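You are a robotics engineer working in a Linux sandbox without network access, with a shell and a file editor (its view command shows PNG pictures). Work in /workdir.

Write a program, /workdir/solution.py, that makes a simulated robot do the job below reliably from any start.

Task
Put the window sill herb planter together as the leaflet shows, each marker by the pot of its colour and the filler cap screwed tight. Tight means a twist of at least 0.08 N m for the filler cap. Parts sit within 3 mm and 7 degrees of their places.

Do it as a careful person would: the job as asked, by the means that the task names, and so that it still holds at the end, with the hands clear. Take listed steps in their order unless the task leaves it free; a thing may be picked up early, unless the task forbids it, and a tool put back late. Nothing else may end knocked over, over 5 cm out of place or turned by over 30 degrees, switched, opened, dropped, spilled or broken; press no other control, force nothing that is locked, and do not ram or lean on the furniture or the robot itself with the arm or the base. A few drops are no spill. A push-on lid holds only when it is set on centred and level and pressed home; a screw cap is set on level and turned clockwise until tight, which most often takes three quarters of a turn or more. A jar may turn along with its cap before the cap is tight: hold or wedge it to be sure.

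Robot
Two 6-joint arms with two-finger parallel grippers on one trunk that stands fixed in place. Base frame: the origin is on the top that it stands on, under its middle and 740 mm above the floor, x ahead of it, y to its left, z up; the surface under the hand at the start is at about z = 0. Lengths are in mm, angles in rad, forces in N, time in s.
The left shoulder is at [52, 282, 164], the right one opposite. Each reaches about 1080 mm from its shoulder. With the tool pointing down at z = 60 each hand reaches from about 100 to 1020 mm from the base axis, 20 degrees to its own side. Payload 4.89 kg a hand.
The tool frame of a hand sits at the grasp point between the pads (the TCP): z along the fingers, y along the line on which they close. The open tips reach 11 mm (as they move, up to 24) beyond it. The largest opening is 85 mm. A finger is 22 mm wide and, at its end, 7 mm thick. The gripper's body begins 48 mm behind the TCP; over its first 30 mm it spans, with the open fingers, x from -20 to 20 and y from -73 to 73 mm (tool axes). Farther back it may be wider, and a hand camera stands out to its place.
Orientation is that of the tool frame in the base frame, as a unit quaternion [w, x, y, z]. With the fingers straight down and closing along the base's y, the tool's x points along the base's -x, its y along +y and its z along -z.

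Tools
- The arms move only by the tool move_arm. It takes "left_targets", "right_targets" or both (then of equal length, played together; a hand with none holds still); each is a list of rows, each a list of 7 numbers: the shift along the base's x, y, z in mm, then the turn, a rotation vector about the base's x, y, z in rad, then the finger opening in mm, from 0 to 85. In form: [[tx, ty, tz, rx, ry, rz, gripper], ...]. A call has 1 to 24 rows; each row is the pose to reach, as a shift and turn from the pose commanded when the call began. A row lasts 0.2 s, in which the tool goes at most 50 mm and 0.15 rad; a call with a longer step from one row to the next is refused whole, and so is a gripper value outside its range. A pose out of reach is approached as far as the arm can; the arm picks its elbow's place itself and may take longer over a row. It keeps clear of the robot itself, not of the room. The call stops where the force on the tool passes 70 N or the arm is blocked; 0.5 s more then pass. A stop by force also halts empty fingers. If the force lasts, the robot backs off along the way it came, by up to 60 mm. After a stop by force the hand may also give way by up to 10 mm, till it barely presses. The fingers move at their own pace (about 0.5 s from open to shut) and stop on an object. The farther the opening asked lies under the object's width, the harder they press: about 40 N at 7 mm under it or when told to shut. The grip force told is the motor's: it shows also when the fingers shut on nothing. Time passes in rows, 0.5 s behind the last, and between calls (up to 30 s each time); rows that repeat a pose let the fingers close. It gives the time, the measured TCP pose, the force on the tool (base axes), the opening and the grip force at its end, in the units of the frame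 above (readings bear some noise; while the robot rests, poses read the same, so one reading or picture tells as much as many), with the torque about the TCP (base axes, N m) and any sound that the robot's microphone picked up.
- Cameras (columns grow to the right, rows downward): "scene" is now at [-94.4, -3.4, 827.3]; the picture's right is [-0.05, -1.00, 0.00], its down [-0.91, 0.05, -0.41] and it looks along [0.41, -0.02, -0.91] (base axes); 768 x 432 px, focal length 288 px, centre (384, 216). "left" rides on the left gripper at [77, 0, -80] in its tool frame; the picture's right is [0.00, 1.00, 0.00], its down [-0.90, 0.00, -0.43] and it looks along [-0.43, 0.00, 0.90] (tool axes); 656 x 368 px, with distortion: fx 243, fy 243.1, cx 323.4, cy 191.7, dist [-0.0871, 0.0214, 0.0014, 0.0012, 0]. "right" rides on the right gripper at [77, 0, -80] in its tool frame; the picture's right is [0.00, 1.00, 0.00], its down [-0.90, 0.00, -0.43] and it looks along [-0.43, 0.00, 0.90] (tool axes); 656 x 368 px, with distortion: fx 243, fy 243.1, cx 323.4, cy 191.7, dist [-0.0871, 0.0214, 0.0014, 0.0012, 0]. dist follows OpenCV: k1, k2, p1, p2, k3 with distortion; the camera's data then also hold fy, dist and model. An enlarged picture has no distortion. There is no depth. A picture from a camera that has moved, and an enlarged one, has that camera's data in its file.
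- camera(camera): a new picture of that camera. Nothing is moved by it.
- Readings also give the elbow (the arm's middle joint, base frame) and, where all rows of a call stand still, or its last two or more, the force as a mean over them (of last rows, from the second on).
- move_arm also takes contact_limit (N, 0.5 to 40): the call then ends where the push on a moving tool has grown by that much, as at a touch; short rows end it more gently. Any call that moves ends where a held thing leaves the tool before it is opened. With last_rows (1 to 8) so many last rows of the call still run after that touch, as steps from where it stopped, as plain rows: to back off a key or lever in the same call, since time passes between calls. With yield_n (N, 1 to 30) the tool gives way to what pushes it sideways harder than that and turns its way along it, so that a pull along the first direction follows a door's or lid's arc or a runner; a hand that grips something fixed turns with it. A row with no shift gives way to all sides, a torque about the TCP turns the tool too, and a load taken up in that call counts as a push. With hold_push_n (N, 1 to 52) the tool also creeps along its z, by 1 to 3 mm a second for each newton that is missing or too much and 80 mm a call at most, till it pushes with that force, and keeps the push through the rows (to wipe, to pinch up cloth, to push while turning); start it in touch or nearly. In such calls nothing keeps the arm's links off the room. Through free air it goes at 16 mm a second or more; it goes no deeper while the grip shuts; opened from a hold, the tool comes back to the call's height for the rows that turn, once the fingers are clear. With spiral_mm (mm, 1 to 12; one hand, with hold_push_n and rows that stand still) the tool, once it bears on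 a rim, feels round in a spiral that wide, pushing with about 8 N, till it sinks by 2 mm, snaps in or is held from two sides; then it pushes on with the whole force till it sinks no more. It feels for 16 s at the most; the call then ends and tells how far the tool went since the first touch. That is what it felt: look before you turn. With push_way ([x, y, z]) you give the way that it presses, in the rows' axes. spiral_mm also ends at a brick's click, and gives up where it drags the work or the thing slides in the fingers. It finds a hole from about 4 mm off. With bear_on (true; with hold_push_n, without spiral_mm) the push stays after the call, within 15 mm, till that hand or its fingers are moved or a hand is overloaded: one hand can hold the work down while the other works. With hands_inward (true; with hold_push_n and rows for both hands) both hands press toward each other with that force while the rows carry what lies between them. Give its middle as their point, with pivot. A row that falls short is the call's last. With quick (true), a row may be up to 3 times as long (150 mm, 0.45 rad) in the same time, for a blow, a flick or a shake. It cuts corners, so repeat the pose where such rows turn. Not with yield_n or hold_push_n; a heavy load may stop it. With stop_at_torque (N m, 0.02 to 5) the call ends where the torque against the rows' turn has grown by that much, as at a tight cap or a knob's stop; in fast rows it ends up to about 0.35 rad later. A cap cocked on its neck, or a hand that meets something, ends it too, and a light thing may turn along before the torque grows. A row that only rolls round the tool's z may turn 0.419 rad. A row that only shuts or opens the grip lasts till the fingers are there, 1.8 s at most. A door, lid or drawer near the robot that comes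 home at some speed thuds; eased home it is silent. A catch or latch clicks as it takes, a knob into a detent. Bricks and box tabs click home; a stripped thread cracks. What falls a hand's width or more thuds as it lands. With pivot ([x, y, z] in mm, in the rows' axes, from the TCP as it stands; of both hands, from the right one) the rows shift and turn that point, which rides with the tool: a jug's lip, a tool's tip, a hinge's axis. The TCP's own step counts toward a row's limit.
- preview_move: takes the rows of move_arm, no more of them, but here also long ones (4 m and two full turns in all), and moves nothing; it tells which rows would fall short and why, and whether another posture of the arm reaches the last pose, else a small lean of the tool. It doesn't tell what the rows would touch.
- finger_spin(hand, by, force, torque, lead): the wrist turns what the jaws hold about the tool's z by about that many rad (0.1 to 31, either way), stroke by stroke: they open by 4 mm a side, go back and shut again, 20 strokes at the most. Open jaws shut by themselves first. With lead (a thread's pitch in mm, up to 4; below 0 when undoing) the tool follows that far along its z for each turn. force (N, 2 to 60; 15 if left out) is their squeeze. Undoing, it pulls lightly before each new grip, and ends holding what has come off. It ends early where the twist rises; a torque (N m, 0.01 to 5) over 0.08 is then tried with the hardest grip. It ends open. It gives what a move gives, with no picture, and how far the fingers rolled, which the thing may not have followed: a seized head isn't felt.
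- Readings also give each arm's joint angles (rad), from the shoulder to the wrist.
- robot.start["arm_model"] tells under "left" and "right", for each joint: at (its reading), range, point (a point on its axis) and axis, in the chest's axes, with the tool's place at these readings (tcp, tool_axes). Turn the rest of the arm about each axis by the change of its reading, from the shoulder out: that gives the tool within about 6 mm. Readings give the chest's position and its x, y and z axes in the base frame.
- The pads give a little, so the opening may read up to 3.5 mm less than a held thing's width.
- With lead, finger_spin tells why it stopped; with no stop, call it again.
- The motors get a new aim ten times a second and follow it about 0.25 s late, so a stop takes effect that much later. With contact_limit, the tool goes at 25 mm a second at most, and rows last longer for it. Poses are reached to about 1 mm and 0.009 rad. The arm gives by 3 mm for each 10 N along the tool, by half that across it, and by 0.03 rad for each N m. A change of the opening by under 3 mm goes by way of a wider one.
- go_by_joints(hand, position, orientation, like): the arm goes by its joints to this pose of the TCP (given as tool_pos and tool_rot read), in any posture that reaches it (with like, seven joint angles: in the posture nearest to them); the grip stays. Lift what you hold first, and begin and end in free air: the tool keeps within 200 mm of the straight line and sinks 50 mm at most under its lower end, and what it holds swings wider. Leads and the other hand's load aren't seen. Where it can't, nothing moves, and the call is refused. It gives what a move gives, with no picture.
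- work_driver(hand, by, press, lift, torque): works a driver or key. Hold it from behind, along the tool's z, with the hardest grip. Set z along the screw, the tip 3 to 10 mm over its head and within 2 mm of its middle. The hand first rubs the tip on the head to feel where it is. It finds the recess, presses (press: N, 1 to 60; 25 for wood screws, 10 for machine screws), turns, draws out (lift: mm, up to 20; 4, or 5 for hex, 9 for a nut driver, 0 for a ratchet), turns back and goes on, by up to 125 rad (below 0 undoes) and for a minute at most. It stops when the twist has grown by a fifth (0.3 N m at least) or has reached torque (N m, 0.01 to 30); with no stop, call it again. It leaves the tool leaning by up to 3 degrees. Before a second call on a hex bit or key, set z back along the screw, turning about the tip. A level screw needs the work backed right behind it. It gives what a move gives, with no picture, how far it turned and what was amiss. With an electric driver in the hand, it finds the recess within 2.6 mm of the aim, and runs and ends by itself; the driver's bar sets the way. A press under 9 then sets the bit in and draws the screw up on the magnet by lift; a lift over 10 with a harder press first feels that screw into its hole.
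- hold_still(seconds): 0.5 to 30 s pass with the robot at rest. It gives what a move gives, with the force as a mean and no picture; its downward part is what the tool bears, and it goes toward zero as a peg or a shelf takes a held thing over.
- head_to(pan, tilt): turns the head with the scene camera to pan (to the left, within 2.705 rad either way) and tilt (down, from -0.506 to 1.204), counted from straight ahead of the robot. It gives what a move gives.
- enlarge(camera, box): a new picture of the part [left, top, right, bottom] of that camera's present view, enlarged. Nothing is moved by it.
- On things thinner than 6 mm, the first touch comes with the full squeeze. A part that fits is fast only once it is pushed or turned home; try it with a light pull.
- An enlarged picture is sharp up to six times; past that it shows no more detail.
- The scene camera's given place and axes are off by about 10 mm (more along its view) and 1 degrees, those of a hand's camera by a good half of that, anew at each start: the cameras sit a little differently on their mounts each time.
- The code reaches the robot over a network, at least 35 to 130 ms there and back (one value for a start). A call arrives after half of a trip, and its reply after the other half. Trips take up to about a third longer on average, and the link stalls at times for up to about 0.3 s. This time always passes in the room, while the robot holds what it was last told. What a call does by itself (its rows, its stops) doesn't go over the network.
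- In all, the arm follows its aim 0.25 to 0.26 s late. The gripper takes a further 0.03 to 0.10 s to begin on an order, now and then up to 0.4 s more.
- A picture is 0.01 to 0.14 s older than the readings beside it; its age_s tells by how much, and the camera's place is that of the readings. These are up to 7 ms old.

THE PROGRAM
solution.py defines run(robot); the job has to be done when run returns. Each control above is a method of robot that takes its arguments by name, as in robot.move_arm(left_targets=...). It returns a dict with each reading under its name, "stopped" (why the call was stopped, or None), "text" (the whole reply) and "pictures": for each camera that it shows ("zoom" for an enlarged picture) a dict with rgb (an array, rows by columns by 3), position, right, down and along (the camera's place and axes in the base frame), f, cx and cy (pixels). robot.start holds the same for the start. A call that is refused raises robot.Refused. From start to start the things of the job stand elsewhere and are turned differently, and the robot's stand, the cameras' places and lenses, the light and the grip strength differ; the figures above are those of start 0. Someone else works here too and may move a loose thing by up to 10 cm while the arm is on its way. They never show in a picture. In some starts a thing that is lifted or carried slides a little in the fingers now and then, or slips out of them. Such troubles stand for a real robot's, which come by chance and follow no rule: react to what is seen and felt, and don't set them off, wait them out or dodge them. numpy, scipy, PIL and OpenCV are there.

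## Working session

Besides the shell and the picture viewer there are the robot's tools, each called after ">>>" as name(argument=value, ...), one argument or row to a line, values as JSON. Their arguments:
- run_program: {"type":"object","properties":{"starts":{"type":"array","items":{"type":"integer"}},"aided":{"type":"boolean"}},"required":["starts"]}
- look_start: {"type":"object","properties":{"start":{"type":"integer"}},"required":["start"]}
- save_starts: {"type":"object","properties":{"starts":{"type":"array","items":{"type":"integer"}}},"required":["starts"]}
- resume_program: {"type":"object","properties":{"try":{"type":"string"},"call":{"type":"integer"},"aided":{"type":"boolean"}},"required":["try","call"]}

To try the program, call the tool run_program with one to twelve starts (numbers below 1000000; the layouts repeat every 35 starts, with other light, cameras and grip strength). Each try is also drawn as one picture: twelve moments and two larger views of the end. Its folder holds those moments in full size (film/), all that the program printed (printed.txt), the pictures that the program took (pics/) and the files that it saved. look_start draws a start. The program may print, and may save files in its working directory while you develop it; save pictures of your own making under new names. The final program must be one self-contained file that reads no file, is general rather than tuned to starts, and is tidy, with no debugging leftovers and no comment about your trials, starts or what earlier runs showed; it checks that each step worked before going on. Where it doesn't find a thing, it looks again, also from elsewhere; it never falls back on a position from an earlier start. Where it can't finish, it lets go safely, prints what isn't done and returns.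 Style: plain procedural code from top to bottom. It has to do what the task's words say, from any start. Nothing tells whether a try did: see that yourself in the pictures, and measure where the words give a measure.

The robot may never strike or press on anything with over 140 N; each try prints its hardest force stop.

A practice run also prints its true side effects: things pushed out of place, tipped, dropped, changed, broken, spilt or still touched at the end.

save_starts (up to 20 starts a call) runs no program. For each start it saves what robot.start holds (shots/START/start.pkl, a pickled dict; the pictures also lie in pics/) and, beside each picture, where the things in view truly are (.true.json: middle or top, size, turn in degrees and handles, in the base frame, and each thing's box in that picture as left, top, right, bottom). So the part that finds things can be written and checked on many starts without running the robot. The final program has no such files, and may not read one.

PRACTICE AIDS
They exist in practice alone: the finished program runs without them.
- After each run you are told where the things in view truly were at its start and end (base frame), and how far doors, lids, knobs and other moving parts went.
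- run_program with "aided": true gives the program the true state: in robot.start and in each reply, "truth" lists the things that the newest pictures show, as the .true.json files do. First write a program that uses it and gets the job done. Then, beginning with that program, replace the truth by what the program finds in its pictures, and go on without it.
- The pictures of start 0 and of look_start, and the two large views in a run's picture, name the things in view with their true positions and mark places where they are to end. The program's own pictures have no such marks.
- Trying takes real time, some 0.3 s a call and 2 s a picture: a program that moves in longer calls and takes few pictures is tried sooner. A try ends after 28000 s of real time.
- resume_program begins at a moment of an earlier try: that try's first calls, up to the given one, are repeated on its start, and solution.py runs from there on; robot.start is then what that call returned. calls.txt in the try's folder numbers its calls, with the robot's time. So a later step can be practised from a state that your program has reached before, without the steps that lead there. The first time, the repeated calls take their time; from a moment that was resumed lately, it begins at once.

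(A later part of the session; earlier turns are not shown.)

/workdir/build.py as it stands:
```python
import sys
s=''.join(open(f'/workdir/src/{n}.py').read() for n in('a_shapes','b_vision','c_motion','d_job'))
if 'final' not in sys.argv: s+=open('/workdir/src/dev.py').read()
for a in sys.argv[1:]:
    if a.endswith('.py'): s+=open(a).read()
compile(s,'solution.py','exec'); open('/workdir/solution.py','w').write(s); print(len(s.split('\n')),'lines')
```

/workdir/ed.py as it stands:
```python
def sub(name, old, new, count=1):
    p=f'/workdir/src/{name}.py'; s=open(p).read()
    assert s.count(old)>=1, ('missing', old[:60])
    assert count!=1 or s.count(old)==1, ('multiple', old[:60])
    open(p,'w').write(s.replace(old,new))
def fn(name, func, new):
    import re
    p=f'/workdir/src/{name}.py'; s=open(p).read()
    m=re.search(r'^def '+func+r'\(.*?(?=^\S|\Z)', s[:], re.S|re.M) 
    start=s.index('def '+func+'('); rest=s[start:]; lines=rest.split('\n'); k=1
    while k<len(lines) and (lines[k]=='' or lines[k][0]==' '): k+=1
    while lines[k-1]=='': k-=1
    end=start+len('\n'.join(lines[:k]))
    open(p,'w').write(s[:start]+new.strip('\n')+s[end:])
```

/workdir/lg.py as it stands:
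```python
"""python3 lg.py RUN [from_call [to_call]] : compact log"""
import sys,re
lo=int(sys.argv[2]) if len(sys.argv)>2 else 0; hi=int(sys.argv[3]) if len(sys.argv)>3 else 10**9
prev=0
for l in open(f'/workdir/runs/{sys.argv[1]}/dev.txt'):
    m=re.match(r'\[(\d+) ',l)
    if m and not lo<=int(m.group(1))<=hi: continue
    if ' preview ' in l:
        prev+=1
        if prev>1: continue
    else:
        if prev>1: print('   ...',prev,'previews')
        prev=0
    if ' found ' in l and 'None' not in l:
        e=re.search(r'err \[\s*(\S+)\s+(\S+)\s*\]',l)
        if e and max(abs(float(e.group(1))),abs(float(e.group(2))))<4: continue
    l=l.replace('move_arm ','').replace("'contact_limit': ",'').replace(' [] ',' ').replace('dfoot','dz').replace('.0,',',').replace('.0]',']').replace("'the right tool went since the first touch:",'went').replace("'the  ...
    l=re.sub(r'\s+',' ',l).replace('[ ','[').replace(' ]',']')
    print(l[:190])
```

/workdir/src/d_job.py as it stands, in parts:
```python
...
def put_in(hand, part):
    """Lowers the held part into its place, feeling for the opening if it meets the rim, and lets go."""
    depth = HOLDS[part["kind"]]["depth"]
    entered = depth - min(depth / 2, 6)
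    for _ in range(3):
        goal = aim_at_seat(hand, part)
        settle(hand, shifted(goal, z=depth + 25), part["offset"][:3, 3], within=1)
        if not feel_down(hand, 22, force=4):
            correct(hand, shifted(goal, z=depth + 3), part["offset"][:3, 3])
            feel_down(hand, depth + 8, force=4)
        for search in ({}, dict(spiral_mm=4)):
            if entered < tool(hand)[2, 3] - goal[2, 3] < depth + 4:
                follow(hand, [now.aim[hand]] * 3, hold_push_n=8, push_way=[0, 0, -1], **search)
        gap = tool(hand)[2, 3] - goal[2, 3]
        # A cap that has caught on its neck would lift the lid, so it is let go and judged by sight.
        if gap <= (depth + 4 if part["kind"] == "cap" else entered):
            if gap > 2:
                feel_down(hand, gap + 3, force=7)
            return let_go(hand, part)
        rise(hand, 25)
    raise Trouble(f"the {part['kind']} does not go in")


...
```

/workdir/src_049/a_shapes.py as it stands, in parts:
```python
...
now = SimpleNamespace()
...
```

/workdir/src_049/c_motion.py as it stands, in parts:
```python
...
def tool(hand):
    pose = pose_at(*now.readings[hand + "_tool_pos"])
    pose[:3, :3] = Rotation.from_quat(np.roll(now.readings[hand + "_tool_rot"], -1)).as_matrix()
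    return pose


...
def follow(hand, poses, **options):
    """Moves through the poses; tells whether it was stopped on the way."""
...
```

>>> run_program(
  starts=[74,72,80,81,82,83,84,85,86,87],
  aided=true,
)

```text
start 74: the program ran to its end; ended at 602 s after 495 calls; force stops 0; side effects: none; picture: runs/049_start74/film.png
truly, at the start (base frame, mm): planter trough middle [403.0, -9.0, 33.0], turned -92.0 degrees; planter lid middle [231.0, -1.0, 13.0], turned 89.0 degrees; wick cup middle [435.0, 428.0, 30.0], turned -89.0 degrees; basil pot middle [392.0, 355.0, 51.0], turned -158.0 degrees; basil marker middle [387.0, -298.0, 30.0], turned -104.0 degrees; wick cup middle [214.0, 205.0, 30.0], turned 109.0 degrees; sage pot middle [350.0, 210.0, 51.0], turned -11.0 degrees; sage marker middle [373.0, -351.0, 30.0], turned -104.0 degrees; wick cup middle [449.0, 270.0, 30.0], turned 135.0 degrees; chives pot middle [284.0, 302.0, 54.0], turned -64.0 degrees; chives marker middle [401.0, -245.0, 30.0], turned -104.0 degrees; gauge tube middle [454.0, -279.0, 49.0], turned -104.0 degrees; float stick middle [436.0, -347.0, 56.0], turned -104.0 degrees; filler cap middle [263.0, -199.0, 8.0], turned -23.0 degrees; leaflet middle [631.0, -47.0, 133.0], turned -90.0 degrees; parts holder middle [416.0, -305.0, 14.0], turned -104.0 degrees
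truly, at the end (base frame, mm): planter trough middle [404.0, -10.0, 33.0], turned -92.0 degrees; planter lid middle [403.0, -9.0, 72.0], turned -92.0 degrees; wick cup middle [411.0, -56.0, 57.0], turned -167.0 degrees; basil pot middle [417.0, 96.0, 87.0], turned -164.0 degrees; basil marker middle [373.0, 97.0, 74.0], turned -92.0 degrees; wick cup middle [417.0, 96.0, 57.0], turned 88.0 degrees; sage pot middle [414.0, 19.0, 87.0], turned -36.0 degrees; sage marker middle [370.0, 22.0, 74.0], turned -92.0 degrees; wick cup middle [415.0, 20.0, 57.0], turned 94.0 degrees; chives pot middle [411.0, -56.0, 90.0], turned -113.0 degrees; chives marker middle [368.0, -54.0, 74.0], turned -92.0 degrees; gauge tube middle [426.0, -124.0, 60.0], turned -126.0 degrees; float stick middle [426.0, -124.0, 72.0], turned -102.0 degrees; filler cap middle [382.0, -122.0, 80.0], turned -35.0 degrees; door panel middle [296.0, 497.0, 74.0], turned -90.0 degrees; panel holder middle [261.0, 497.0, 14.0], turned -90.0 degrees
The planter is put together.

start 72: the program ran to its end; ended at 694 s after 512 calls; force stops 0; side effects: none; picture: runs/049_start72/film.png
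truly, at the start (base frame, mm): planter trough middle [395.0, -20.0, 33.0], turned -67.0 degrees; planter lid middle [178.0, -47.0, 13.0], turned -87.0 degrees; wick cup middle [471.0, 287.0, 30.0], turned 101.0 degrees; basil pot middle [219.0, 281.0, 51.0], turned 67.0 degrees; basil marker middle [317.0, -297.0, 30.0], turned -79.0 degrees; wick cup middle [386.0, 444.0, 30.0], turned 152.0 degrees; sage pot middle [405.0, 202.0, 51.0], turned -145.0 degrees; sage marker middle [327.0, -351.0, 30.0], turned -79.0 degrees; wick cup middle [138.0, 173.0, 30.0], turned -19.0 degrees; chives pot middle [308.0, 288.0, 54.0], turned 160.0 degrees; chives marker middle [307.0, -243.0, 30.0], turned -79.0 degrees; gauge tube middle [370.0, -252.0, 49.0], turned -79.0 degrees; float stick middle [383.0, -321.0, 56.0], turned -79.0 degrees; filler cap middle [206.0, -267.0, 8.0], turned -166.0 degrees; leaflet middle [624.0, -32.0, 133.0], turned -89.0 degrees; door panel middle [296.0, 497.0, 74.0], turned -90.0 degrees
truly, at the end (base frame, mm): planter trough middle [393.0, -22.0, 33.0], turned -68.0 degrees; planter lid middle [393.0, -23.0, 72.0], turned -68.0 degrees; wick cup middle [420.0, -61.0, 57.0], turned 68.0 degrees; basil pot middle [364.0, 80.0, 87.0], turned 106.0 degrees; basil marker middle [323.0, 63.0, 74.0], turned -68.0 degrees; wick cup middle [392.0, 9.0, 57.0], turned 123.0 degrees; sage pot middle [392.0, 8.0, 87.0], turned -149.0 degrees; sage marker middle [351.0, -8.0, 74.0], turned -68.0 degrees; wick cup middle [364.0, 80.0, 57.0], turned -6.0 degrees; chives pot middle [420.0, -61.0, 90.0], turned 135.0 degrees; chives marker middle [379.0, -78.0, 74.0], turned -69.0 degrees; gauge tube middle [460.0, -118.0, 60.0], turned -38.0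 degrees; float stick middle [460.0, -118.0, 72.0], turned -43.0 degrees; filler cap middle [419.0, -135.0, 80.0], turned -38.0 degrees; door panel middle [296.0, 497.0, 74.0], turned -90.0 degrees; panel holder middle [261.0, 497.0, 14.0], turned -90.0 degrees
cup: the cup is no longer where it was seen
The planter is put together.

start 80: the program ran to its end; ended at 615 s after 487 calls; force stops 0; side effects: none; picture: runs/049_start80/film.png
truly, at the start (base frame, mm): planter trough middle [385.0, -34.0, 33.0], turned 93.0 degrees; planter lid middle [224.0, -69.0, 13.0], turned 94.0 degrees; wick cup middle [488.0, 235.0, 30.0], turned 172.0 degrees; basil pot middle [577.0, 285.0, 51.0], turned 19.0 degrees; basil marker middle [394.0, -320.0, 30.0], turned -79.0 degrees; wick cup middle [336.0, 349.0, 30.0], turned 52.0 degrees; sage pot middle [259.0, 194.0, 51.0], turned 101.0 degrees; sage marker middle [404.0, -374.0, 30.0], turned -79.0 degrees; wick cup middle [92.0, 207.0, 30.0], turned 62.0 degrees; chives pot middle [355.0, 186.0, 54.0], turned 18.0 degrees; chives marker middle [383.0, -266.0, 30.0], turned -79.0 degrees; gauge tube middle [446.0, -274.0, 49.0], turned -79.0 degrees; float stick middle [459.0, -343.0, 56.0], turned -79.0 degrees; filler cap middle [236.0, -323.0, 8.0], turned -115.0 degrees; leaflet middle [622.0, -32.0, 133.0], turned -92.0 degrees; parts holder middle [423.0, -314.0, 14.0], turned -79.0 degrees
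truly, at the end (base frame, mm): planter trough middle [385.0, -36.0, 33.0], turned 93.0 degrees; planter lid middle [386.0, -37.0, 72.0], turned -87.0 degrees; wick cup middle [390.0, 70.0, 57.0], turned 144.0 degrees; basil pot middle [389.0, 69.0, 87.0], turned -8.0 degrees; basil marker middle [347.0, 67.0, 74.0], turned -87.0 degrees; wick cup middle [398.0, -82.0, 57.0], turned 11.0 degrees; sage pot middle [394.0, -5.0, 87.0], turned 80.0 degrees; sage marker middle [351.0, -9.0, 74.0], turned -87.0 degrees; wick cup middle [395.0, -6.0, 57.0], turned -51.0 degrees; chives pot middle [398.0, -81.0, 90.0], turned 0.0 degrees; chives marker middle [355.0, -84.0, 74.0], turned -87.0 degrees; gauge tube middle [419.0, -148.0, 60.0], turned -51.0 degrees; float stick middle [418.0, -147.0, 72.0], turned -71.0 degrees; filler cap middle [375.0, -151.0, 80.0], turned -139.0 degrees; door panel middle [296.0, 497.0, 74.0], turned -90.0 degrees; panel holder middle [261.0, 497.0, 14.0], turned -90.0 degrees
cup: the cup is no longer where it was seen
The planter is put together.

start 81: the program ran to its end; ended at 624 s after 499 calls; force stops 0; side effects: none; picture: runs/049_start81/film.png
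truly, at the start (base frame, mm): planter trough middle [386.0, -66.0, 33.0], turned -98.0 degrees; planter lid middle [217.0, 27.0, 13.0], turned 97.0 degrees; wick cup middle [457.0, 165.0, 30.0], turned -132.0 degrees; basil pot middle [494.0, 261.0, 51.0], turned -10.0 degrees; basil marker middle [358.0, -353.0, 30.0], turned -81.0 degrees; wick cup middle [492.0, 347.0, 30.0], turned 5.0 degrees; sage pot middle [339.0, 151.0, 51.0], turned 68.0 degrees; sage marker middle [367.0, -407.0, 30.0], turned -81.0 degrees; wick cup middle [153.0, 239.0, 30.0], turned -175.0 degrees; chives pot middle [302.0, 266.0, 54.0], turned -17.0 degrees; chives marker middle [349.0, -298.0, 30.0], turned -81.0 degrees; gauge tube middle [412.0, -309.0, 49.0], turned -81.0 degrees; float stick middle [423.0, -378.0, 56.0], turned -81.0 degrees; filler cap middle [175.0, -303.0, 8.0], turned 15.0 degrees; leaflet middle [615.0, -41.0, 133.0], turned -91.0 degrees; door panel middle [296.0, 447.0, 74.0], turned -90.0 degrees
truly, at the end (base frame, mm): planter trough middle [386.0, -66.0, 33.0], turned -98.0 degrees; planter lid middle [386.0, -66.0, 72.0], turned -98.0 degrees; wick cup middle [401.0, -37.0, 57.0], turned -167.0 degrees; basil pot middle [411.0, 38.0, 87.0], turned -15.0 degrees; basil marker middle [368.0, 44.0, 74.0], turned -99.0 degrees; wick cup middle [389.0, -112.0, 57.0], turned -86.0 degrees; sage pot middle [400.0, -37.0, 87.0], turned 46.0 degrees; sage marker middle [357.0, -31.0, 74.0], turned -98.0 degrees; wick cup middle [412.0, 38.0, 57.0], turned -44.0 degrees; chives pot middle [389.0, -113.0, 90.0], turned -66.0 degrees; chives marker middle [346.0, -106.0, 74.0], turned -99.0 degrees; gauge tube middle [395.0, -181.0, 60.0], turned -65.0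 degrees; float stick middle [395.0, -181.0, 72.0], turned -81.0 degrees; filler cap middle [352.0, -175.0, 80.0], turned -22.0 degrees; door panel middle [296.0, 447.0, 74.0], turned -90.0 degrees; panel holder middle [261.0, 447.0, 14.0], turned -90.0 degrees
The planter is put together.

start 82: the program ran to its end; ended at 656 s after 511 calls; force stops 0; side effects: none; picture: runs/049_start82/film.png
truly, at the start (base frame, mm): planter trough middle [384.0, 15.0, 33.0], turned -88.0 degrees; planter lid middle [197.0, -2.0, 13.0], turned 115.0 degrees; basil pot middle [372.0, 385.0, 51.0], turned -34.0 degrees; basil marker middle [423.0, -288.0, 30.0], turned -84.0 degrees; wick cup middle [476.0, 461.0, 30.0], turned -116.0 degrees; sage pot middle [336.0, 256.0, 51.0], turned -147.0 degrees; sage marker middle [429.0, -343.0, 30.0], turned -84.0 degrees; wick cup middle [283.0, 411.0, 30.0], turned 148.0 degrees; chives pot middle [417.0, 258.0, 54.0], turned 48.0 degrees; chives marker middle [418.0, -233.0, 30.0], turned -84.0 degrees; gauge tube middle [480.0, -247.0, 49.0], turned -84.0 degrees; float stick middle [487.0, -317.0, 56.0], turned -84.0 degrees; filler cap middle [347.0, -217.0, 8.0], turned 30.0 degrees; leaflet middle [625.0, 81.0, 133.0], turned -88.0 degrees; leaflet middle [505.0, 772.0, 133.0], turned -90.0 degrees; parts holder middle [453.0, -285.0, 14.0], turned -84.0 degrees
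truly, at the end (base frame, mm): planter trough middle [382.0, 15.0, 33.0], turned -89.0 degrees; planter lid middle [382.0, 15.0, 72.0], turned -88.0 degrees; wick cup middle [389.0, 122.0, 57.0], turned -79.0 degrees; basil pot middle [389.0, 122.0, 87.0], turned -55.0 degrees; basil marker middle [345.0, 121.0, 74.0], turned -88.0 degrees; wick cup middle [394.0, -31.0, 57.0], turned -164.0 degrees; sage pot middle [392.0, 45.0, 87.0], turned 171.0 degrees; sage marker middle [347.0, 44.0, 74.0], turned -88.0 degrees; wick cup middle [391.0, 45.0, 57.0], turned -118.0 degrees; chives pot middle [394.0, -31.0, 90.0], turned 13.0 degrees; chives marker middle [349.0, -31.0, 74.0], turned -88.0 degrees; gauge tube middle [412.0, -97.0, 60.0], turned -45.0 degrees; float stick middle [412.0, -97.0, 72.0], turned -82.0 degrees; filler cap middle [367.0, -98.0, 80.0], turned 2.0 degrees; door panel middle [296.0, 547.0, 74.0], turned -90.0 degrees; name plate middle [221.0, 547.0, 33.0], turned -90.0 degrees
lid: the lid is no longer where it was seen
The planter is put together.

start 83: the program ran to its end; ended at 543 s after 444 calls; force stops 0; side effects: none; picture: runs/049_start83/film.png
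truly, at the start (base frame, mm): planter trough middle [328.0, 1.0, 33.0], turned -89.0 degrees; planter lid middle [181.0, 20.0, 13.0], turned 87.0 degrees; wick cup middle [260.0, 221.0, 30.0], turned -177.0 degrees; basil pot middle [356.0, 351.0, 51.0], turned -145.0 degrees; basil marker middle [368.0, -268.0, 30.0], turned -119.0 degrees; wick cup middle [552.0, 362.0, 30.0], turned -166.0 degrees; sage pot middle [391.0, 227.0, 51.0], turned 113.0 degrees; sage marker middle [341.0, -317.0, 30.0], turned -119.0 degrees; wick cup middle [272.0, 373.0, 30.0], turned 87.0 degrees; chives pot middle [553.0, 280.0, 54.0], turned -26.0 degrees; chives marker middle [394.0, -220.0, 30.0], turned -119.0 degrees; gauge tube middle [437.0, -266.0, 49.0], turned -119.0 degrees; float stick middle [404.0, -328.0, 56.0], turned -119.0 degrees; filler cap middle [259.0, -279.0, 8.0], turned 50.0 degrees; leaflet middle [610.0, -24.0, 133.0], turned -87.0 degrees; parts holder middle [394.0, -283.0, 14.0], turned -119.0 degrees
truly, at the end (base frame, mm): planter trough middle [329.0, 1.0, 33.0], turned -89.0 degrees; planter lid middle [328.0, 1.0, 72.0], turned -89.0 degrees; wick cup middle [337.0, 31.0, 57.0], turned 151.0 degrees; basil pot middle [336.0, 107.0, 87.0], turned -162.0 degrees; basil marker middle [292.0, 106.0, 74.0], turned -88.0 degrees; wick cup middle [340.0, -45.0, 57.0], turned -128.0 degrees; sage pot middle [338.0, 31.0, 87.0], turned 82.0 degrees; sage marker middle [294.0, 30.0, 74.0], turned -89.0 degrees; wick cup middle [336.0, 107.0, 57.0], turned -169.0 degrees; chives pot middle [339.0, -45.0, 90.0], turned -71.0 degrees; chives marker middle [295.0, -46.0, 74.0], turned -89.0 degrees; gauge tube middle [356.0, -112.0, 60.0], turned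 -125.0 degrees; float stick middle [356.0, -112.0, 72.0], turned -118.0 degrees; filler cap middle [313.0, -113.0, 80.0], turned 48.0 degrees; door panel middle [296.0, 497.0, 74.0], turned -90.0 degrees; panel holder middle [261.0, 497.0, 14.0], turned -90.0 degrees
The planter is put together.

start 84: the program ran to its end; ended at 566 s after 457 calls; force stops 0; side effects: none; picture: runs/049_start84/film.png
truly, at the start (base frame, mm): planter trough middle [437.0, -39.0, 33.0], turned -96.0 degrees; planter lid middle [260.0, 1.0, 13.0], turned 90.0 degrees; wick cup middle [142.0, 203.0, 30.0], turned -17.0 degrees; basil pot middle [524.0, 350.0, 51.0], turned 70.0 degrees; basil marker middle [300.0, -340.0, 30.0], turned -97.0 degrees; wick cup middle [375.0, 236.0, 30.0], turned 8.0 degrees; sage pot middle [472.0, 247.0, 51.0], turned -60.0 degrees; sage marker middle [294.0, -394.0, 30.0], turned -97.0 degrees; wick cup middle [224.0, 315.0, 30.0], turned -94.0 degrees; chives pot middle [431.0, 343.0, 54.0], turned -167.0 degrees; chives marker middle [306.0, -285.0, 30.0], turned -97.0 degrees; gauge tube middle [364.0, -312.0, 49.0], turned -97.0 degrees; float stick middle [356.0, -381.0, 56.0], turned -97.0 degrees; filler cap middle [194.0, -200.0, 8.0], turned -121.0 degrees; leaflet middle [631.0, -24.0, 133.0], turned -90.0 degrees; door panel middle [296.0, 497.0, 74.0], turned -90.0 degrees
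truly, at the end (base frame, mm): planter trough middle [437.0, -39.0, 33.0], turned -96.0 degrees; planter lid middle [436.0, -38.0, 72.0], turned -96.0 degrees; wick cup middle [442.0, -86.0, 57.0], turned -116.0 degrees; basil pot middle [457.0, 66.0, 87.0], turned 28.0 degrees; basil marker middle [414.0, 71.0, 74.0], turned -96.0 degrees; wick cup middle [458.0, 66.0, 57.0], turned -29.0 degrees; sage pot middle [448.0, -10.0, 87.0], turned -106.0 degrees; sage marker middle [406.0, -5.0, 74.0], turned -96.0 degrees; wick cup middle [449.0, -10.0, 57.0], turned 56.0 degrees; chives pot middle [441.0, -86.0, 90.0], turned 140.0 degrees; chives marker middle [398.0, -80.0, 74.0], turned -96.0 degrees; gauge tube middle [450.0, -154.0, 60.0], turned -62.0 degrees; float stick middle [450.0, -154.0, 72.0], turned -80.0 degrees; filler cap middle [407.0, -149.0, 80.0], turned -148.0 degrees; door panel middle [296.0, 497.0, 74.0], turned -90.0 degrees; name plate middle [221.0, 497.0, 33.0], turned -90.0 degrees
The planter is put together.

start 85: the program ran to its end; ended at 613 s after 520 calls; force stops 0; side effects: none; picture: runs/049_start85/film.png
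truly, at the start (base frame, mm): planter trough middle [401.0, -26.0, 33.0], turned -78.0 degrees; planter lid middle [222.0, -37.0, 13.0], turned 80.0 degrees; wick cup middle [222.0, 238.0, 30.0], turned 172.0 degrees; basil pot middle [448.0, 436.0, 51.0], turned 34.0 degrees; basil marker middle [353.0, -301.0, 30.0], turned -116.0 degrees; sage pot middle [330.0, 210.0, 51.0], turned -46.0 degrees; sage marker middle [329.0, -350.0, 30.0], turned -116.0 degrees; wick cup middle [444.0, 282.0, 30.0], turned -100.0 degrees; chives pot middle [528.0, 242.0, 54.0], turned 157.0 degrees; chives marker middle [377.0, -251.0, 30.0], turned -116.0 degrees; gauge tube middle [422.0, -296.0, 49.0], turned -116.0 degrees; float stick middle [391.0, -359.0, 56.0], turned -116.0 degrees; parts holder middle [380.0, -314.0, 14.0], turned -116.0 degrees; leaflet middle [616.0, -35.0, 133.0], turned -91.0 degrees; door panel middle [296.0, 497.0, 74.0], turned -90.0 degrees; panel holder middle [261.0, 497.0, 14.0], turned -90.0 degrees
truly, at the end (base frame, mm): planter trough middle [401.0, -26.0, 33.0], turned -78.0 degrees; planter lid middle [401.0, -26.0, 72.0], turned -78.0 degrees; wick cup middle [404.0, 6.0, 57.0], turned 75.0 degrees; basil pot middle [388.0, 80.0, 87.0], turned -3.0 degrees; basil marker middle [345.0, 72.0, 74.0], turned -78.0 degrees; wick cup middle [388.0, 80.0, 57.0], turned 165.0 degrees; sage pot middle [405.0, 5.0, 87.0], turned -76.0 degrees; sage marker middle [361.0, -3.0, 74.0], turned -78.0 degrees; wick cup middle [419.0, -69.0, 57.0], turned -115.0 degrees; chives pot middle [420.0, -69.0, 90.0], turned 130.0 degrees; chives marker middle [377.0, -77.0, 74.0], turned -78.0 degrees; gauge tube middle [449.0, -130.0, 60.0], turned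 -124.0 degrees; float stick middle [448.0, -131.0, 72.0], turned -85.0 degrees; filler cap middle [406.0, -140.0, 80.0], turned -84.0 degrees; door panel middle [296.0, 497.0, 74.0], turned -90.0 degrees; panel holder middle [261.0, 497.0, 14.0], turned -90.0 degrees
The planter is put together.

start 86: the program ran to its end; ended at 627 s after 504 calls; force stops 0; side effects: none; picture: runs/049_start86/film.png
truly, at the start (base frame, mm): planter trough middle [249.0, -97.0, 33.0], turned 1.0 degrees; planter lid middle [142.0, 198.0, 13.0], turned 101.0 degrees; wick cup middle [530.0, 265.0, 30.0], turned 158.0 degrees; basil pot middle [390.0, 425.0, 51.0], turned 23.0 degrees; basil marker middle [354.0, -283.0, 30.0], turned -80.0 degrees; wick cup middle [370.0, 308.0, 30.0], turned 20.0 degrees; sage pot middle [460.0, 110.0, 51.0], turned -58.0 degrees; sage marker middle [363.0, -337.0, 30.0], turned -80.0 degrees; wick cup middle [333.0, 84.0, 30.0], turned -40.0 degrees; chives pot middle [361.0, 184.0, 54.0], turned -47.0 degrees; chives marker middle [345.0, -228.0, 30.0], turned -80.0 degrees; gauge tube middle [407.0, -238.0, 49.0], turned -80.0 degrees; float stick middle [419.0, -307.0, 56.0], turned -80.0 degrees; filler cap middle [228.0, -212.0, 8.0], turned 113.0 degrees; leaflet middle [628.0, -21.0, 133.0], turned -91.0 degrees; parts holder middle [383.0, -278.0, 14.0], turned -80.0 degrees
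truly, at the end (base frame, mm): planter trough middle [250.0, -98.0, 33.0], turned 1.0 degrees; planter lid middle [250.0, -98.0, 72.0], turned 1.0 degrees; wick cup middle [296.0, -87.0, 57.0], turned 177.0 degrees; basil pot middle [143.0, -90.0, 87.0], turned 38.0 degrees; basil marker middle [144.0, -133.0, 74.0], turned 1.0 degrees; wick cup middle [219.0, -88.0, 57.0], turned 57.0 degrees; sage pot middle [220.0, -88.0, 87.0], turned -6.0 degrees; sage marker middle [220.0, -133.0, 74.0], turned 1.0 degrees; wick cup middle [144.0, -90.0, 57.0], turned 41.0 degrees; chives pot middle [297.0, -87.0, 90.0], turned 21.0 degrees; chives marker middle [296.0, -132.0, 74.0], turned 1.0 degrees; gauge tube middle [362.0, -72.0, 60.0], turned 28.0 degrees; float stick middle [362.0, -72.0, 72.0], turned -7.0 degrees; filler cap middle [363.0, -115.0, 80.0], turned 126.0 degrees; door panel middle [296.0, 497.0, 74.0], turned -90.0 degrees; name plate middle [221.0, 497.0, 33.0], turned -90.0 degrees
The planter is put together.

start 87: the program ran to its end; ended at 622 s after 481 calls; force stops 0; side effects: none; picture: runs/049_start87/film.png
truly, at the start (base frame, mm): planter trough middle [383.0, 36.0, 33.0], turned -86.0 degrees; planter lid middle [209.0, 41.0, 13.0], turned 97.0 degrees; wick cup middle [89.0, 143.0, 30.0], turned 156.0 degrees; basil pot middle [499.0, 368.0, 51.0], turned 52.0 degrees; basil marker middle [462.0, -275.0, 30.0], turned -91.0 degrees; sage pot middle [399.0, 235.0, 51.0], turned 102.0 degrees; sage marker middle [461.0, -330.0, 30.0], turned -91.0 degrees; wick cup middle [569.0, 453.0, 30.0], turned -106.0 degrees; chives pot middle [418.0, 338.0, 54.0], turned 17.0 degrees; chives marker middle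 [463.0, -220.0, 30.0], turned -91.0 degrees; gauge tube middle [522.0, -240.0, 49.0], turned -91.0 degrees; float stick middle [522.0, -310.0, 56.0], turned -91.0 degrees; filler cap middle [351.0, -176.0, 8.0], turned -34.0 degrees; leaflet middle [616.0, 102.0, 133.0], turned -88.0 degrees; parts holder middle [492.0, -275.0, 14.0], turned -91.0 degrees; leaflet middle [505.0, 772.0, 133.0], turned -90.0 degrees
truly, at the end (base frame, mm): planter trough middle [384.0, 36.0, 33.0], turned -86.0 degrees; planter lid middle [384.0, 36.0, 72.0], turned -86.0 degrees; wick cup middle [397.0, -9.0, 57.0], turned -176.0 degrees; basil pot middle [387.0, 144.0, 87.0], turned 81.0 degrees; basil marker middle [342.0, 140.0, 74.0], turned -86.0 degrees; wick cup middle [391.0, 67.0, 57.0], turned -176.0 degrees; sage pot middle [392.0, 67.0, 87.0], turned 134.0 degrees; sage marker middle [348.0, 64.0, 74.0], turned -85.0 degrees; wick cup middle [386.0, 144.0, 57.0], turned 164.0 degrees; chives pot middle [397.0, -10.0, 90.0], turned -26.0 degrees; chives marker middle [353.0, -12.0, 74.0], turned -85.0 degrees; gauge tube middle [417.0, -74.0, 60.0], turned -139.0 degrees; float stick middle [417.0, -74.0, 72.0], turned -84.0 degrees; filler cap middle [374.0, -78.0, 80.0], turned -84.0 degrees; door panel middle [296.0, 547.0, 74.0], turned -90.0 degrees; name plate middle [221.0, 547.0, 33.0], turned -90.0 degrees
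The planter is put together.
```

```bash
cd /workdir; python3 an.py 049 | grep -v " found " | cut -c1-175; grep -h " mount " runs/049*/dev.txt | awk '{printf "%s ", $5}'; echo; sed "s#^for p in sorted.*#for p in sorted(glob.glob('runs/049*/dev.txt')):#" t_age.py > t_age2.py; python3 t_age2.py
```

```text
== 049_start72
cup      [169 357s] look l cup FAIL [0.04] moved [2.3 -1.5 -0.] err [0. 88.7] dz -0.0 tilt 0.0/0 true [388, 355, 30] # 51 
cup      [169 357s] SAY cup: the cup is no longer where it was seen 
chives m [319 598s] r {'hold_push_n': 8, 'push_way': [0, 0, -1], 'spiral_mm': 4} [377.5 -77.9 97.6] w 34.2 [went [-3.6, -1.4, 0]'] 
sage mar [344 648s] r {'hold_push_n': 8, 'push_way': [0, 0, -1], 'spiral_mm': 4} [351.5 -7.7 97.9] w 34.2 [went [1.4, -1, 0.2]'
== 049_start74
chives m [313 527s] r {'hold_push_n': 8, 'push_way': [0, 0, -1], 'spiral_mm': 4} [366.1 -54. 98.3] w 34.1 [went [-1, 0.2, -16.9]'
basil ma [351 578s] hold basil marker [0.86] w 34.0 moved [2.3 1.1 -2.4] err [-0. 1.1] dz -2.7 dyaw 0.0 tilt 3.5/1 true [370, 95, 123] # 94 
basil ma [360 586s] r {'hold_push_n': 8, 'push_way': [0, 0, -1], 'spiral_mm': 4} [373.2 96.9 99.1] w 34.0 [went [1.2, 0, -17.6]'
== 049_start80
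cup      [165 327s] look l cup FAIL [0] moved [0. 0. 0.] err [-36.6 -79.2] dz -0.0 tilt 0.0/0 true [525, 314, 30] # 51 
cup      [165 327s] SAY cup: the cup is no longer where it was seen 
chives m [297 540s] r {'hold_push_n': 8, 'push_way': [0, 0, -1], 'spiral_mm': 4} [355.4 -83.6 98.2] w 34.1 [went [0, -2.2, 0.1]'
sage mar [317 570s] r {'hold_push_n': 8, 'push_way': [0, 0, -1], 'spiral_mm': 4} [352.3 -9.3 98.8] w 34.0 [went [1.6, -1.7, 0.1]'
== 049_start81
cap      [83 156s] r {'hold_push_n': 8, 'push_way': [0, 0, -1], 'spiral_mm': 4} [358.1 -176.5 106.] w 32.3 [went [-0.6, -1.5, -5.3]'
basil ma [356 602s] hold basil marker [0.71] w 34.1 moved [2.4 -0.5 -2.1] err [-0.3 -0.6] dz -2.4 dyaw -0.2 tilt 4.3/0 true [373, 41, 126] # 94 
basil ma [364 610s] r {'hold_push_n': 8, 'push_way': [0, 0, -1], 'spiral_mm': 4} [369.6 44. 100.1] w 34.1 [went [-0.1, 0, -16.7]'
== 049_start82
lid      [43 107s] look l lid FAIL [0.02] moved [-0.1 2.6 0.] err [-4.9 -59.7] dz -0.0 dyaw 1.7 tilt 0.0/0 true [201, 60, 13] # 17 
lid      [43 107s] SAY lid: the lid is no longer where it was seen 
cap      [97 211s] r {'hold_push_n': 8, 'push_way': [0, 0, -1], 'spiral_mm': 4} [367.1 -98.7 104.5] w 30.8 [went [-2, -2.2, -5.8]'
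chives m [318 585s] r {'hold_push_n': 8, 'push_way': [0, 0, -1], 'spiral_mm': 4} [349.9 -31.5 101.5] w 33.7 [went [-0.4, -0.4, -16.7]'
basil ma [354 635s] hold basil marker [0.97] w 34.1 moved [0.8 -0.2 -4.5] err [0.8 -0.1] dz -0.3 dyaw -0.5 tilt 1.1/1 true [344, 120, 120] # 102 
== 049_start83
== 049_start84
chives p [256 468s] hold chives pot [0.83] w 44.7 moved [-0.6 1. -6.] err [0.6 -0.6] dz -0.9 tilt 0.7/0 true [442, -86, 168] # 76 
== 049_start85
cap         ... 3 previews
cup         ... 18 previews
cup      [215 399s] hold cup [0.55, 0.56, 0.55, 0.56, 0.54, 0.61, 0.61, 0.54, 0.21, 0.57, 0.21, 0.59, 0.55, 0.61, 0.42] w 50.9 moved [-0.4 0.3 -0.5] err [-0.9 -1.] dz -0.6 til
sage mar [345 574s] r {'hold_push_n': 8, 'push_way': [0, 0, -1], 'spiral_mm': 4} [361.4 -3.5 97.5] w 34.0 [went [0.4, -0.4, -17.8]'
== 049_start86
lid         ... 18 previews
lid      [49 116s] hold lid [0.8] w 32.2 moved [-1.3 0.1 -0.3] err [-0.5 0.2] dz -0.1 dyaw 0.4 tilt 3.4/3 true [141, 197, 41] # 18 
lid      [62 137s] l {'hold_push_n': 8, 'push_way': [0, 0, -1], 'spiral_mm': 4} [255.4 -92.2 87.4] w 31.9 [went [0.1, -0.4, -5.1]'
chives m [306 556s] r {'hold_push_n': 8, 'push_way': [0, 0, -1], 'spiral_mm': 4} [296.7 -131.3 97.9] w 34.0 [went [-0.2, 0.7, -17.8]'
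basil ma [349 613s] r {'hold_push_n': 8, 'push_way': [0, 0, -1], 'spiral_mm': 4} [143.8 -132.1 97.8] w 33.8 [went [-0.2, 0.5, -16.9]'
== 049_start87
cap      [80 164s] r {'hold_push_n': 8, 'push_way': [0, 0, -1], 'spiral_mm': 4} [372.8 -78.3 103.7] w 32.2 [went [-0.3, 0, -5.6]'
stick    [149 324s] look r stick OK [0.98] moved [0.6 0.1 -2.6] err [2.4 -0.7] dz -2.6 tilt 0.5/0 true [416, -74, 72] # 43 
cup      [174 366s] look l cup OK [0.59] moved [-0.1 0.7 -0.] err [-0.8 -0.] dz -0.0 tilt 0.0/0 true [170, 308, 30] # 50 
cup      [176 367s] look l cup OK [0.59] moved [-0.4 0.5 -0.] err [-1.2 0.5] dz -0.0 tilt 0.0/0 true [170, 308, 30] # 51 
basil po [227 447s] hold basil pot [0.8] w 44.8 moved [-0.8 -1.2 -6.1] err [-0.7 -1.2] dz -0.0 tilt 1.4/1 true [385, 142, 164] # 64 
0.97 0.98 0.97 0.96 0.98 0.99 0.96 0.97 0.91 0.94 0.95 0.97 0.96 0.93 0.96 0.97 0.85 0.76 0.95 0.97 
823 [0.017 0.027 0.057 0.125 0.138]
lid after hold
   0 0.04 33 mean 1.00  p90 1.64 max 1.91
   0.04 0.07 28 mean 0.94  p90 1.54 max 1.64
   0.07 0.1 16 mean 0.94  p90 1.32 max 1.39
   0.1 0.2 43 mean 0.67  p90 1.12 max 1.28
lid first
   0 0.04 53 mean 0.95  p90 1.59 max 1.90
   0.04 0.07 35 mean 0.95  p90 1.70 max 1.81
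   0.07 0.1 19 mean 1.05  p90 1.54 max 1.62
   0.1 0.2 64 mean 0.76  p90 1.12 max 1.55
part first
   0 0.04 33 mean 0.75  p90 1.13 max 1.36
   0.04 0.07 28 mean 0.95  p90 1.41 max 1.63
   0.07 0.1 11 mean 1.03  p90 1.44 max 1.49
   0.1 0.2 50 mean 0.83  p90 1.29 max 1.51
part second
   0 0.04 74 mean 0.97  p90 1.55 max 1.97
   0.04 0.07 52 mean 0.83  p90 1.38 max 1.92
   0.07 0.1 33 mean 1.03  p90 1.49 max 1.84
   0.1 0.2 91 mean 0.88  p90 1.30 max 2.50
```

```bash
cd /workdir && for r in 72 74 80 81 82; do grep -v preview runs/049_start$r/dev.txt | grep -B7 "spiral_mm" | grep -E "hold |goal|move_arm|look" | sed -E "s/'push_way': \[0, 0, -1\]//; s/the right tool went//" | cut -c1-185 | tail -14; echo; done
```

```text
[311 591s]   hold chives marker [0.92] w 34.2 moved [ 0.7 -0.3 -0.3] err [-0.4 -0. ] dfoot -0.8 dyaw 0.2 tilt 0.7/0 true [379.0, -73.0, 124.0] # 90
[312 591s]   look r lid OK [0.98] moved [-0.  -1.4 -0. ] err [ 0.2 -0.3] dfoot -0.0 dyaw -0.6 tilt 0.0/0 true [395.0, -22.0, 72.0] # 91
[312 591s]   goal [381.8 -77.1  98.1] yaw 22
[316 594s]     move_arm r {'contact_limit': 4} [381.8 -76.7 119.2] w 34.2 F [0.0, -0.7, 0.3] [] 
[317 596s]     move_arm r {'contact_limit': 4} [381.4 -76.7 114.6] w 34.2 F [0.2, 0.0, -1.0] [] TOUCH
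[318 597s]     move_arm r {'hold_push_n': 8, } [381.3 -76.6 110.8] w 34.2 F [3.2, 1.0, -0.2] [] 
[319 598s]     move_arm r {'hold_push_n': 8, , 'spiral_mm': 4} [377.5 -77.9  97.6] w 34.2 F [3.2, 1.4, 6.3] [' since the first touch: [-3.6, -1.4, 0.0]'] 
[335 639s]   hold sage marker [0.95] w 34.2 moved [ 0.8 -0.2 -0.2] err [0.8 0.2] dfoot -0.4 dyaw -0.4 tilt 0.5/1 true [348.0, -9.0, 121.0] # 96
[336 639s]   look r lid OK [0.97] moved [ 0.2  0.1 -0. ] err [ 0.3 -0.3] dfoot -0.0 dyaw -0.3 tilt 0.0/0 true [392.0, -23.0, 72.0] # 97
[336 639s]   goal [349.1  -7.8  97.9] yaw 22
[339 641s]     move_arm r {'contact_limit': 4} [348.2  -8.5 119. ] w 34.2 F [-1.2, 0.0, 0.2] [] 
[342 645s]     move_arm r {'contact_limit': 4} [350.4  -6.8 114.5] w 34.2 F [-0.5, 0.2, 0.4] [] TOUCH
[343 646s]     move_arm r {'hold_push_n': 8, } [350.3  -7.4 110.2] w 34.2 F [0.3, -0.6, 0.8] [] 
[344 648s]     move_arm r {'hold_push_n': 8, , 'spiral_mm': 4} [351.5  -7.7  97.9] w 34.2 F [-0.4, 0.4, 1.4] [' since the first touch: [1.4, -1.0, 0.2]', 'stopped in row 3 (right hand):

[304 519s]   hold chives marker [0.87] w 34.1 moved [-0.1  0.3  1.6] err [-1.7  0.1] dfoot 2.0 dyaw 0.4 tilt 0.2/0 true [367.0, -54.0, 126.0] # 82
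[305 519s]   look r lid OK [0.96] moved [-1.5  0.3 -0. ] err [-0.6  0.8] dfoot -0.0 dyaw 0.1 tilt 0.0/0 true [403.0, -10.0, 72.0] # 83
[305 519s]   goal [367.1 -54.4  96.8] yaw -2
[309 522s]     move_arm r {'contact_limit': 4} [368.1 -55.3 118.6] w 34.1 F [-0.1, 0.8, -0.2] [] 
[311 525s]     move_arm r {'contact_limit': 4} [367.4 -54.2 115.5] w 34.1 F [-0.2, 0.2, -0.2] [] TOUCH
[312 526s]     move_arm r {'hold_push_n': 8, } [367.1 -54.3 115.1] w 34.1 F [-3.3, -0.6, 6.5] [] 
[313 527s]     move_arm r {'hold_push_n': 8, , 'spiral_mm': 4} [366.1 -54.   98.3] w 34.1 F [0.2, 0.0, 1.6] [' since the first touch: [-1.0, 0.2, -16.9]', 'stopped in row 3 (right hand)
[351 578s]   hold basil marker [0.86] w 34.0 moved [ 2.3  1.1 -2.4] err [-0.   1.1] dfoot -2.7 dyaw 0.0 tilt 3.5/1 true [370.0, 95.0, 123.0] # 94
[352 578s]   look r lid OK [0.87] moved [ 0.4 -0.   0. ] err [-0.7  0.4] dfoot -0.0 dyaw 0.3 tilt 0.0/0 true [403.0, -9.0, 72.0] # 95
[352 578s]   goal [371.8  96.9 100.9] yaw -2
[356 581s]     move_arm r {'contact_limit': 4} [372.1  98.2 121.4] w 34.0 F [0.1, -0.8, -0.3] [] 
[358 584s]     move_arm r {'contact_limit': 4} [371.9  96.9 116.6] w 34.0 F [-0.4, -0.4, 0.3] [] TOUCH
[359 585s]     move_arm r {'hold_push_n': 8, } [372.   97.  116.5] w 34.0 F [-1.6, -0.5, 7.6] [] 
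[360 586s]     move_arm r {'hold_push_n': 8, , 'spiral_mm': 4} [373.2  96.9  99.1] w 34.0 F [-0.2, 0.1, 1.3] [' since the first touch: [1.2, 0.0, -17.6]', 'stopped in row 3 (right hand)

[290 534s]   hold chives marker [1.0] w 34.1 moved [ 0.2  0.2 -0.9] err [1.1 0.6] dfoot -0.9 dyaw 0.4 tilt 0.3/0 true [352.0, -83.0, 124.0] # 90
[291 534s]   look r lid OK [0.95] moved [0.4 1.2 0. ] err [0.6 0.4] dfoot -0.0 dyaw 0.2 tilt 0.0/0 true [385.0, -34.0, 72.0] # 91
[291 534s]   goal [354.9 -81.4  98.7] yaw 3
[293 535s]     move_arm r {'contact_limit': 4} [353.7 -82.5 119.6] w 34.1 F [0.5, 0.0, -0.1] [] 
[295 538s]     move_arm r {'contact_limit': 4} [355.6 -81.  115.2] w 34.1 F [0.5, 0.1, 1.4] [] TOUCH
[296 539s]     move_arm r {'hold_push_n': 8, } [355.6 -81.3 113.4] w 34.1 F [-0.8, -1.0, 1.1] [] 
[297 540s]     move_arm r {'hold_push_n': 8, , 'spiral_mm': 4} [355.4 -83.6  98.2] w 34.1 F [1.0, 0.0, 1.0] [' since the first touch: [0.0, -2.2, 0.1]', 'stopped in row 3 (right hand): 
[311 564s]   hold sage marker [0.96] w 34.0 moved [ 0.4 -0.   0.5] err [0.7 0. ] dfoot 0.1 dyaw 0.2 tilt 0.6/0 true [349.0, -7.0, 124.0] # 96
[312 564s]   look r lid OK [0.8] moved [0.1 0.  0. ] err [1.1 0.4] dfoot -0.0 dyaw 0.2 tilt 0.0/0 true [385.0, -36.0, 72.0] # 97
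[312 564s]   goal [350.9  -7.5  98.4] yaw 3
[314 566s]     move_arm r {'contact_limit': 4} [350.7  -7.3 119.4] w 34.0 F [-0.1, 0.6, 1.1] [] 
[315 567s]     move_arm r {'contact_limit': 4} [350.6  -7.5 115.9] w 34.0 F [0.5, 0.1, 0.9] [] TOUCH
[316 568s]     move_arm r {'hold_push_n': 8, } [350.7  -7.6 111.6] w 34.0 F [0.8, -0.5, -1.3] [] 
[317 570s]     move_arm r {'hold_push_n': 8, , 'spiral_mm': 4} [352.3  -9.3  98.8] w 34.0 F [0.4, 0.7, 0.8] [' since the first touch: [1.6, -1.7, 0.1]', 'stopped in row 3 (right hand): 

[76 149s]   hold cap [0.78] w 32.3 moved [-0.3 -0.1 -1.5] err [0. 0.] dfoot -1.5 tilt 0.6/1 true [351.0, -175.0, 126.0] # 24
[77 149s]   look r lid OK [0.99] moved [-0.1  0.   0. ] err [-0.7  0.6] dfoot -0.0 dyaw -0.6 tilt 0.0/0 true [385.0, -66.0, 72.0] # 25
[77 149s]   goal [ 356.8 -175.5  108. ] yaw -9
[79 150s]     move_arm r {'contact_limit': 4} [ 354.8 -174.7  116.2] w 32.3 F [0.3, -0.2, -0.3] [] 
[81 153s]     move_arm r {'contact_limit': 4} [ 358.4 -175.2  112. ] w 32.3 F [0.7, 0.1, 1.1] [] TOUCH
[82 154s]     move_arm r {'hold_push_n': 8, } [ 358.9 -175.   111.2] w 32.3 F [1.3, -0.4, 7.5] [] 
[83 156s]     move_arm r {'hold_push_n': 8, , 'spiral_mm': 4} [ 358.1 -176.5  106. ] w 32.3 F [-0.7, -0.9, 0.8] [' since the first touch: [-0.6, -1.5, -5.3]', 'stopped in row 3 (right h
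[356 602s]   hold basil marker [0.71] w 34.1 moved [ 2.4 -0.5 -2.1] err [-0.3 -0.6] dfoot -2.4 dyaw -0.2 tilt 4.3/0 true [373.0, 41.0, 126.0] # 94
[357 602s]   look r lid OK [0.77] moved [ 0.  0. -0.] err [ 0.4 -0.2] dfoot -0.0 dyaw -0.4 tilt 0.0/0 true [386.0, -66.0, 72.0] # 95
[357 602s]   goal [368.8  43.8 102.2] yaw -9
[360 605s]     move_arm r {'contact_limit': 4} [367.   45.3 120.4] w 34.1 F [-0.3, -0.1, 0.7] [] 
[362 608s]     move_arm r {'contact_limit': 4} [368.9  43.9 117.8] w 34.1 F [0.9, 0.8, 0.6] [] TOUCH
[363 609s]     move_arm r {'hold_push_n': 8, } [369.5  44.2 116.9] w 34.1 F [-0.5, -3.0, 7.7] [] 
[364 610s]     move_arm r {'hold_push_n': 8, , 'spiral_mm': 4} [369.6  44.  100.1] w 34.1 F [0.0, -0.3, 1.0] [' since the first touch: [-0.1, 0.0, -16.7]', 'stopped in row 3 (right hand

[91 206s]   hold cap [0.75] w 30.8 moved [-0.2 -0.6  1. ] err [ 0.8 -0.5] dfoot 0.8 tilt 1.0/1 true [365.0, -97.0, 125.0] # 32
[92 206s]   look r lid OK [0.98] moved [ 1.7 -0.8  0. ] err [ 1.  -0.5] dfoot -0.0 dyaw -0.3 tilt 0.0/0 true [382.0, 16.0, 72.0] # 33
[92 206s]   goal [368.9 -97.3 103.7] yaw 2
[94 207s]     move_arm r {'contact_limit': 4} [368.9 -96.9 113.6] w 30.8 F [-0.3, -0.1, -0.1] [] 
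[95 209s]     move_arm r {'contact_limit': 4} [369.1 -96.7 110.5] w 30.8 F [0.2, 0.0, 0.2] [] TOUCH
[96 210s]     move_arm r {'hold_push_n': 8, } [369.3 -96.6 110.4] w 30.8 F [-1.6, -0.8, 7.6] [] 
[97 211s]     move_arm r {'hold_push_n': 8, , 'spiral_mm': 4} [367.1 -98.7 104.5] w 30.8 F [0.0, 0.5, 1.1] [' since the first touch: [-2.0, -2.2, -5.8]', 'stopped in row 3 (right hand):
[311 578s]   hold chives marker [0.91] w 33.7 moved [ 0.1 -0.9 -2.6] err [0.3 0.1] dfoot 0.5 dyaw -0.3 tilt 0.7/0 true [347.0, -31.0, 121.0] # 90
[312 578s]   look r lid OK [0.97] moved [ 1.6 -0.8 -0. ] err [ 0.6 -0.5] dfoot -0.0 dyaw 0.2 tilt 0.0/0 true [382.0, 15.0, 72.0] # 91
[312 578s]   goal [350.2 -31.8 101.1] yaw 1
[314 580s]     move_arm r {'contact_limit': 4} [349.6 -31.7 121.6] w 33.7 F [-0.3, 0.1, -0.3] [] 
[316 582s]     move_arm r {'contact_limit': 4} [350.6 -31.2 118.5] w 33.7 F [0.4, -0.6, 0.3] [] TOUCH
[317 584s]     move_arm r {'hold_push_n': 8, } [350.5 -31.2 118.2] w 33.7 F [-1.9, -2.3, 7.7] [] 
[318 585s]     move_arm r {'hold_push_n': 8, , 'spiral_mm': 4} [349.9 -31.5 101.5] w 33.7 F [-0.5, -0.3, 0.3] [' since the first touch: [-0.4, -0.4, -16.7]', 'stopped in row 3 (right ha
```

```bash
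cd /workdir && cat > e50.py <<'E'
from ed import *
sub('d_job','''        for search in ({}, dict(spiral_mm=4)):
            if entered < tool(hand)[2, 3] - goal[2, 3] < depth + 4:
                follow(hand, [now.aim[hand]] * 3, hold_push_n=8, push_way=[0, 0, -1], **search)
''','''        if entered < tool(hand)[2, 3] - goal[2, 3] < depth + 4:
            follow(hand, [now.aim[hand]] * 8, hold_push_n=8, push_way=[0, 0, -1])
        if entered < tool(hand)[2, 3] - goal[2, 3] < depth + 4:
            follow(hand, [now.aim[hand]] * 3, hold_push_n=8, push_way=[0, 0, -1], spiral_mm=4)
''')
E
python3 e50.py && python3 build.py && cp -r src src_050
```

```text
1726 lines
```

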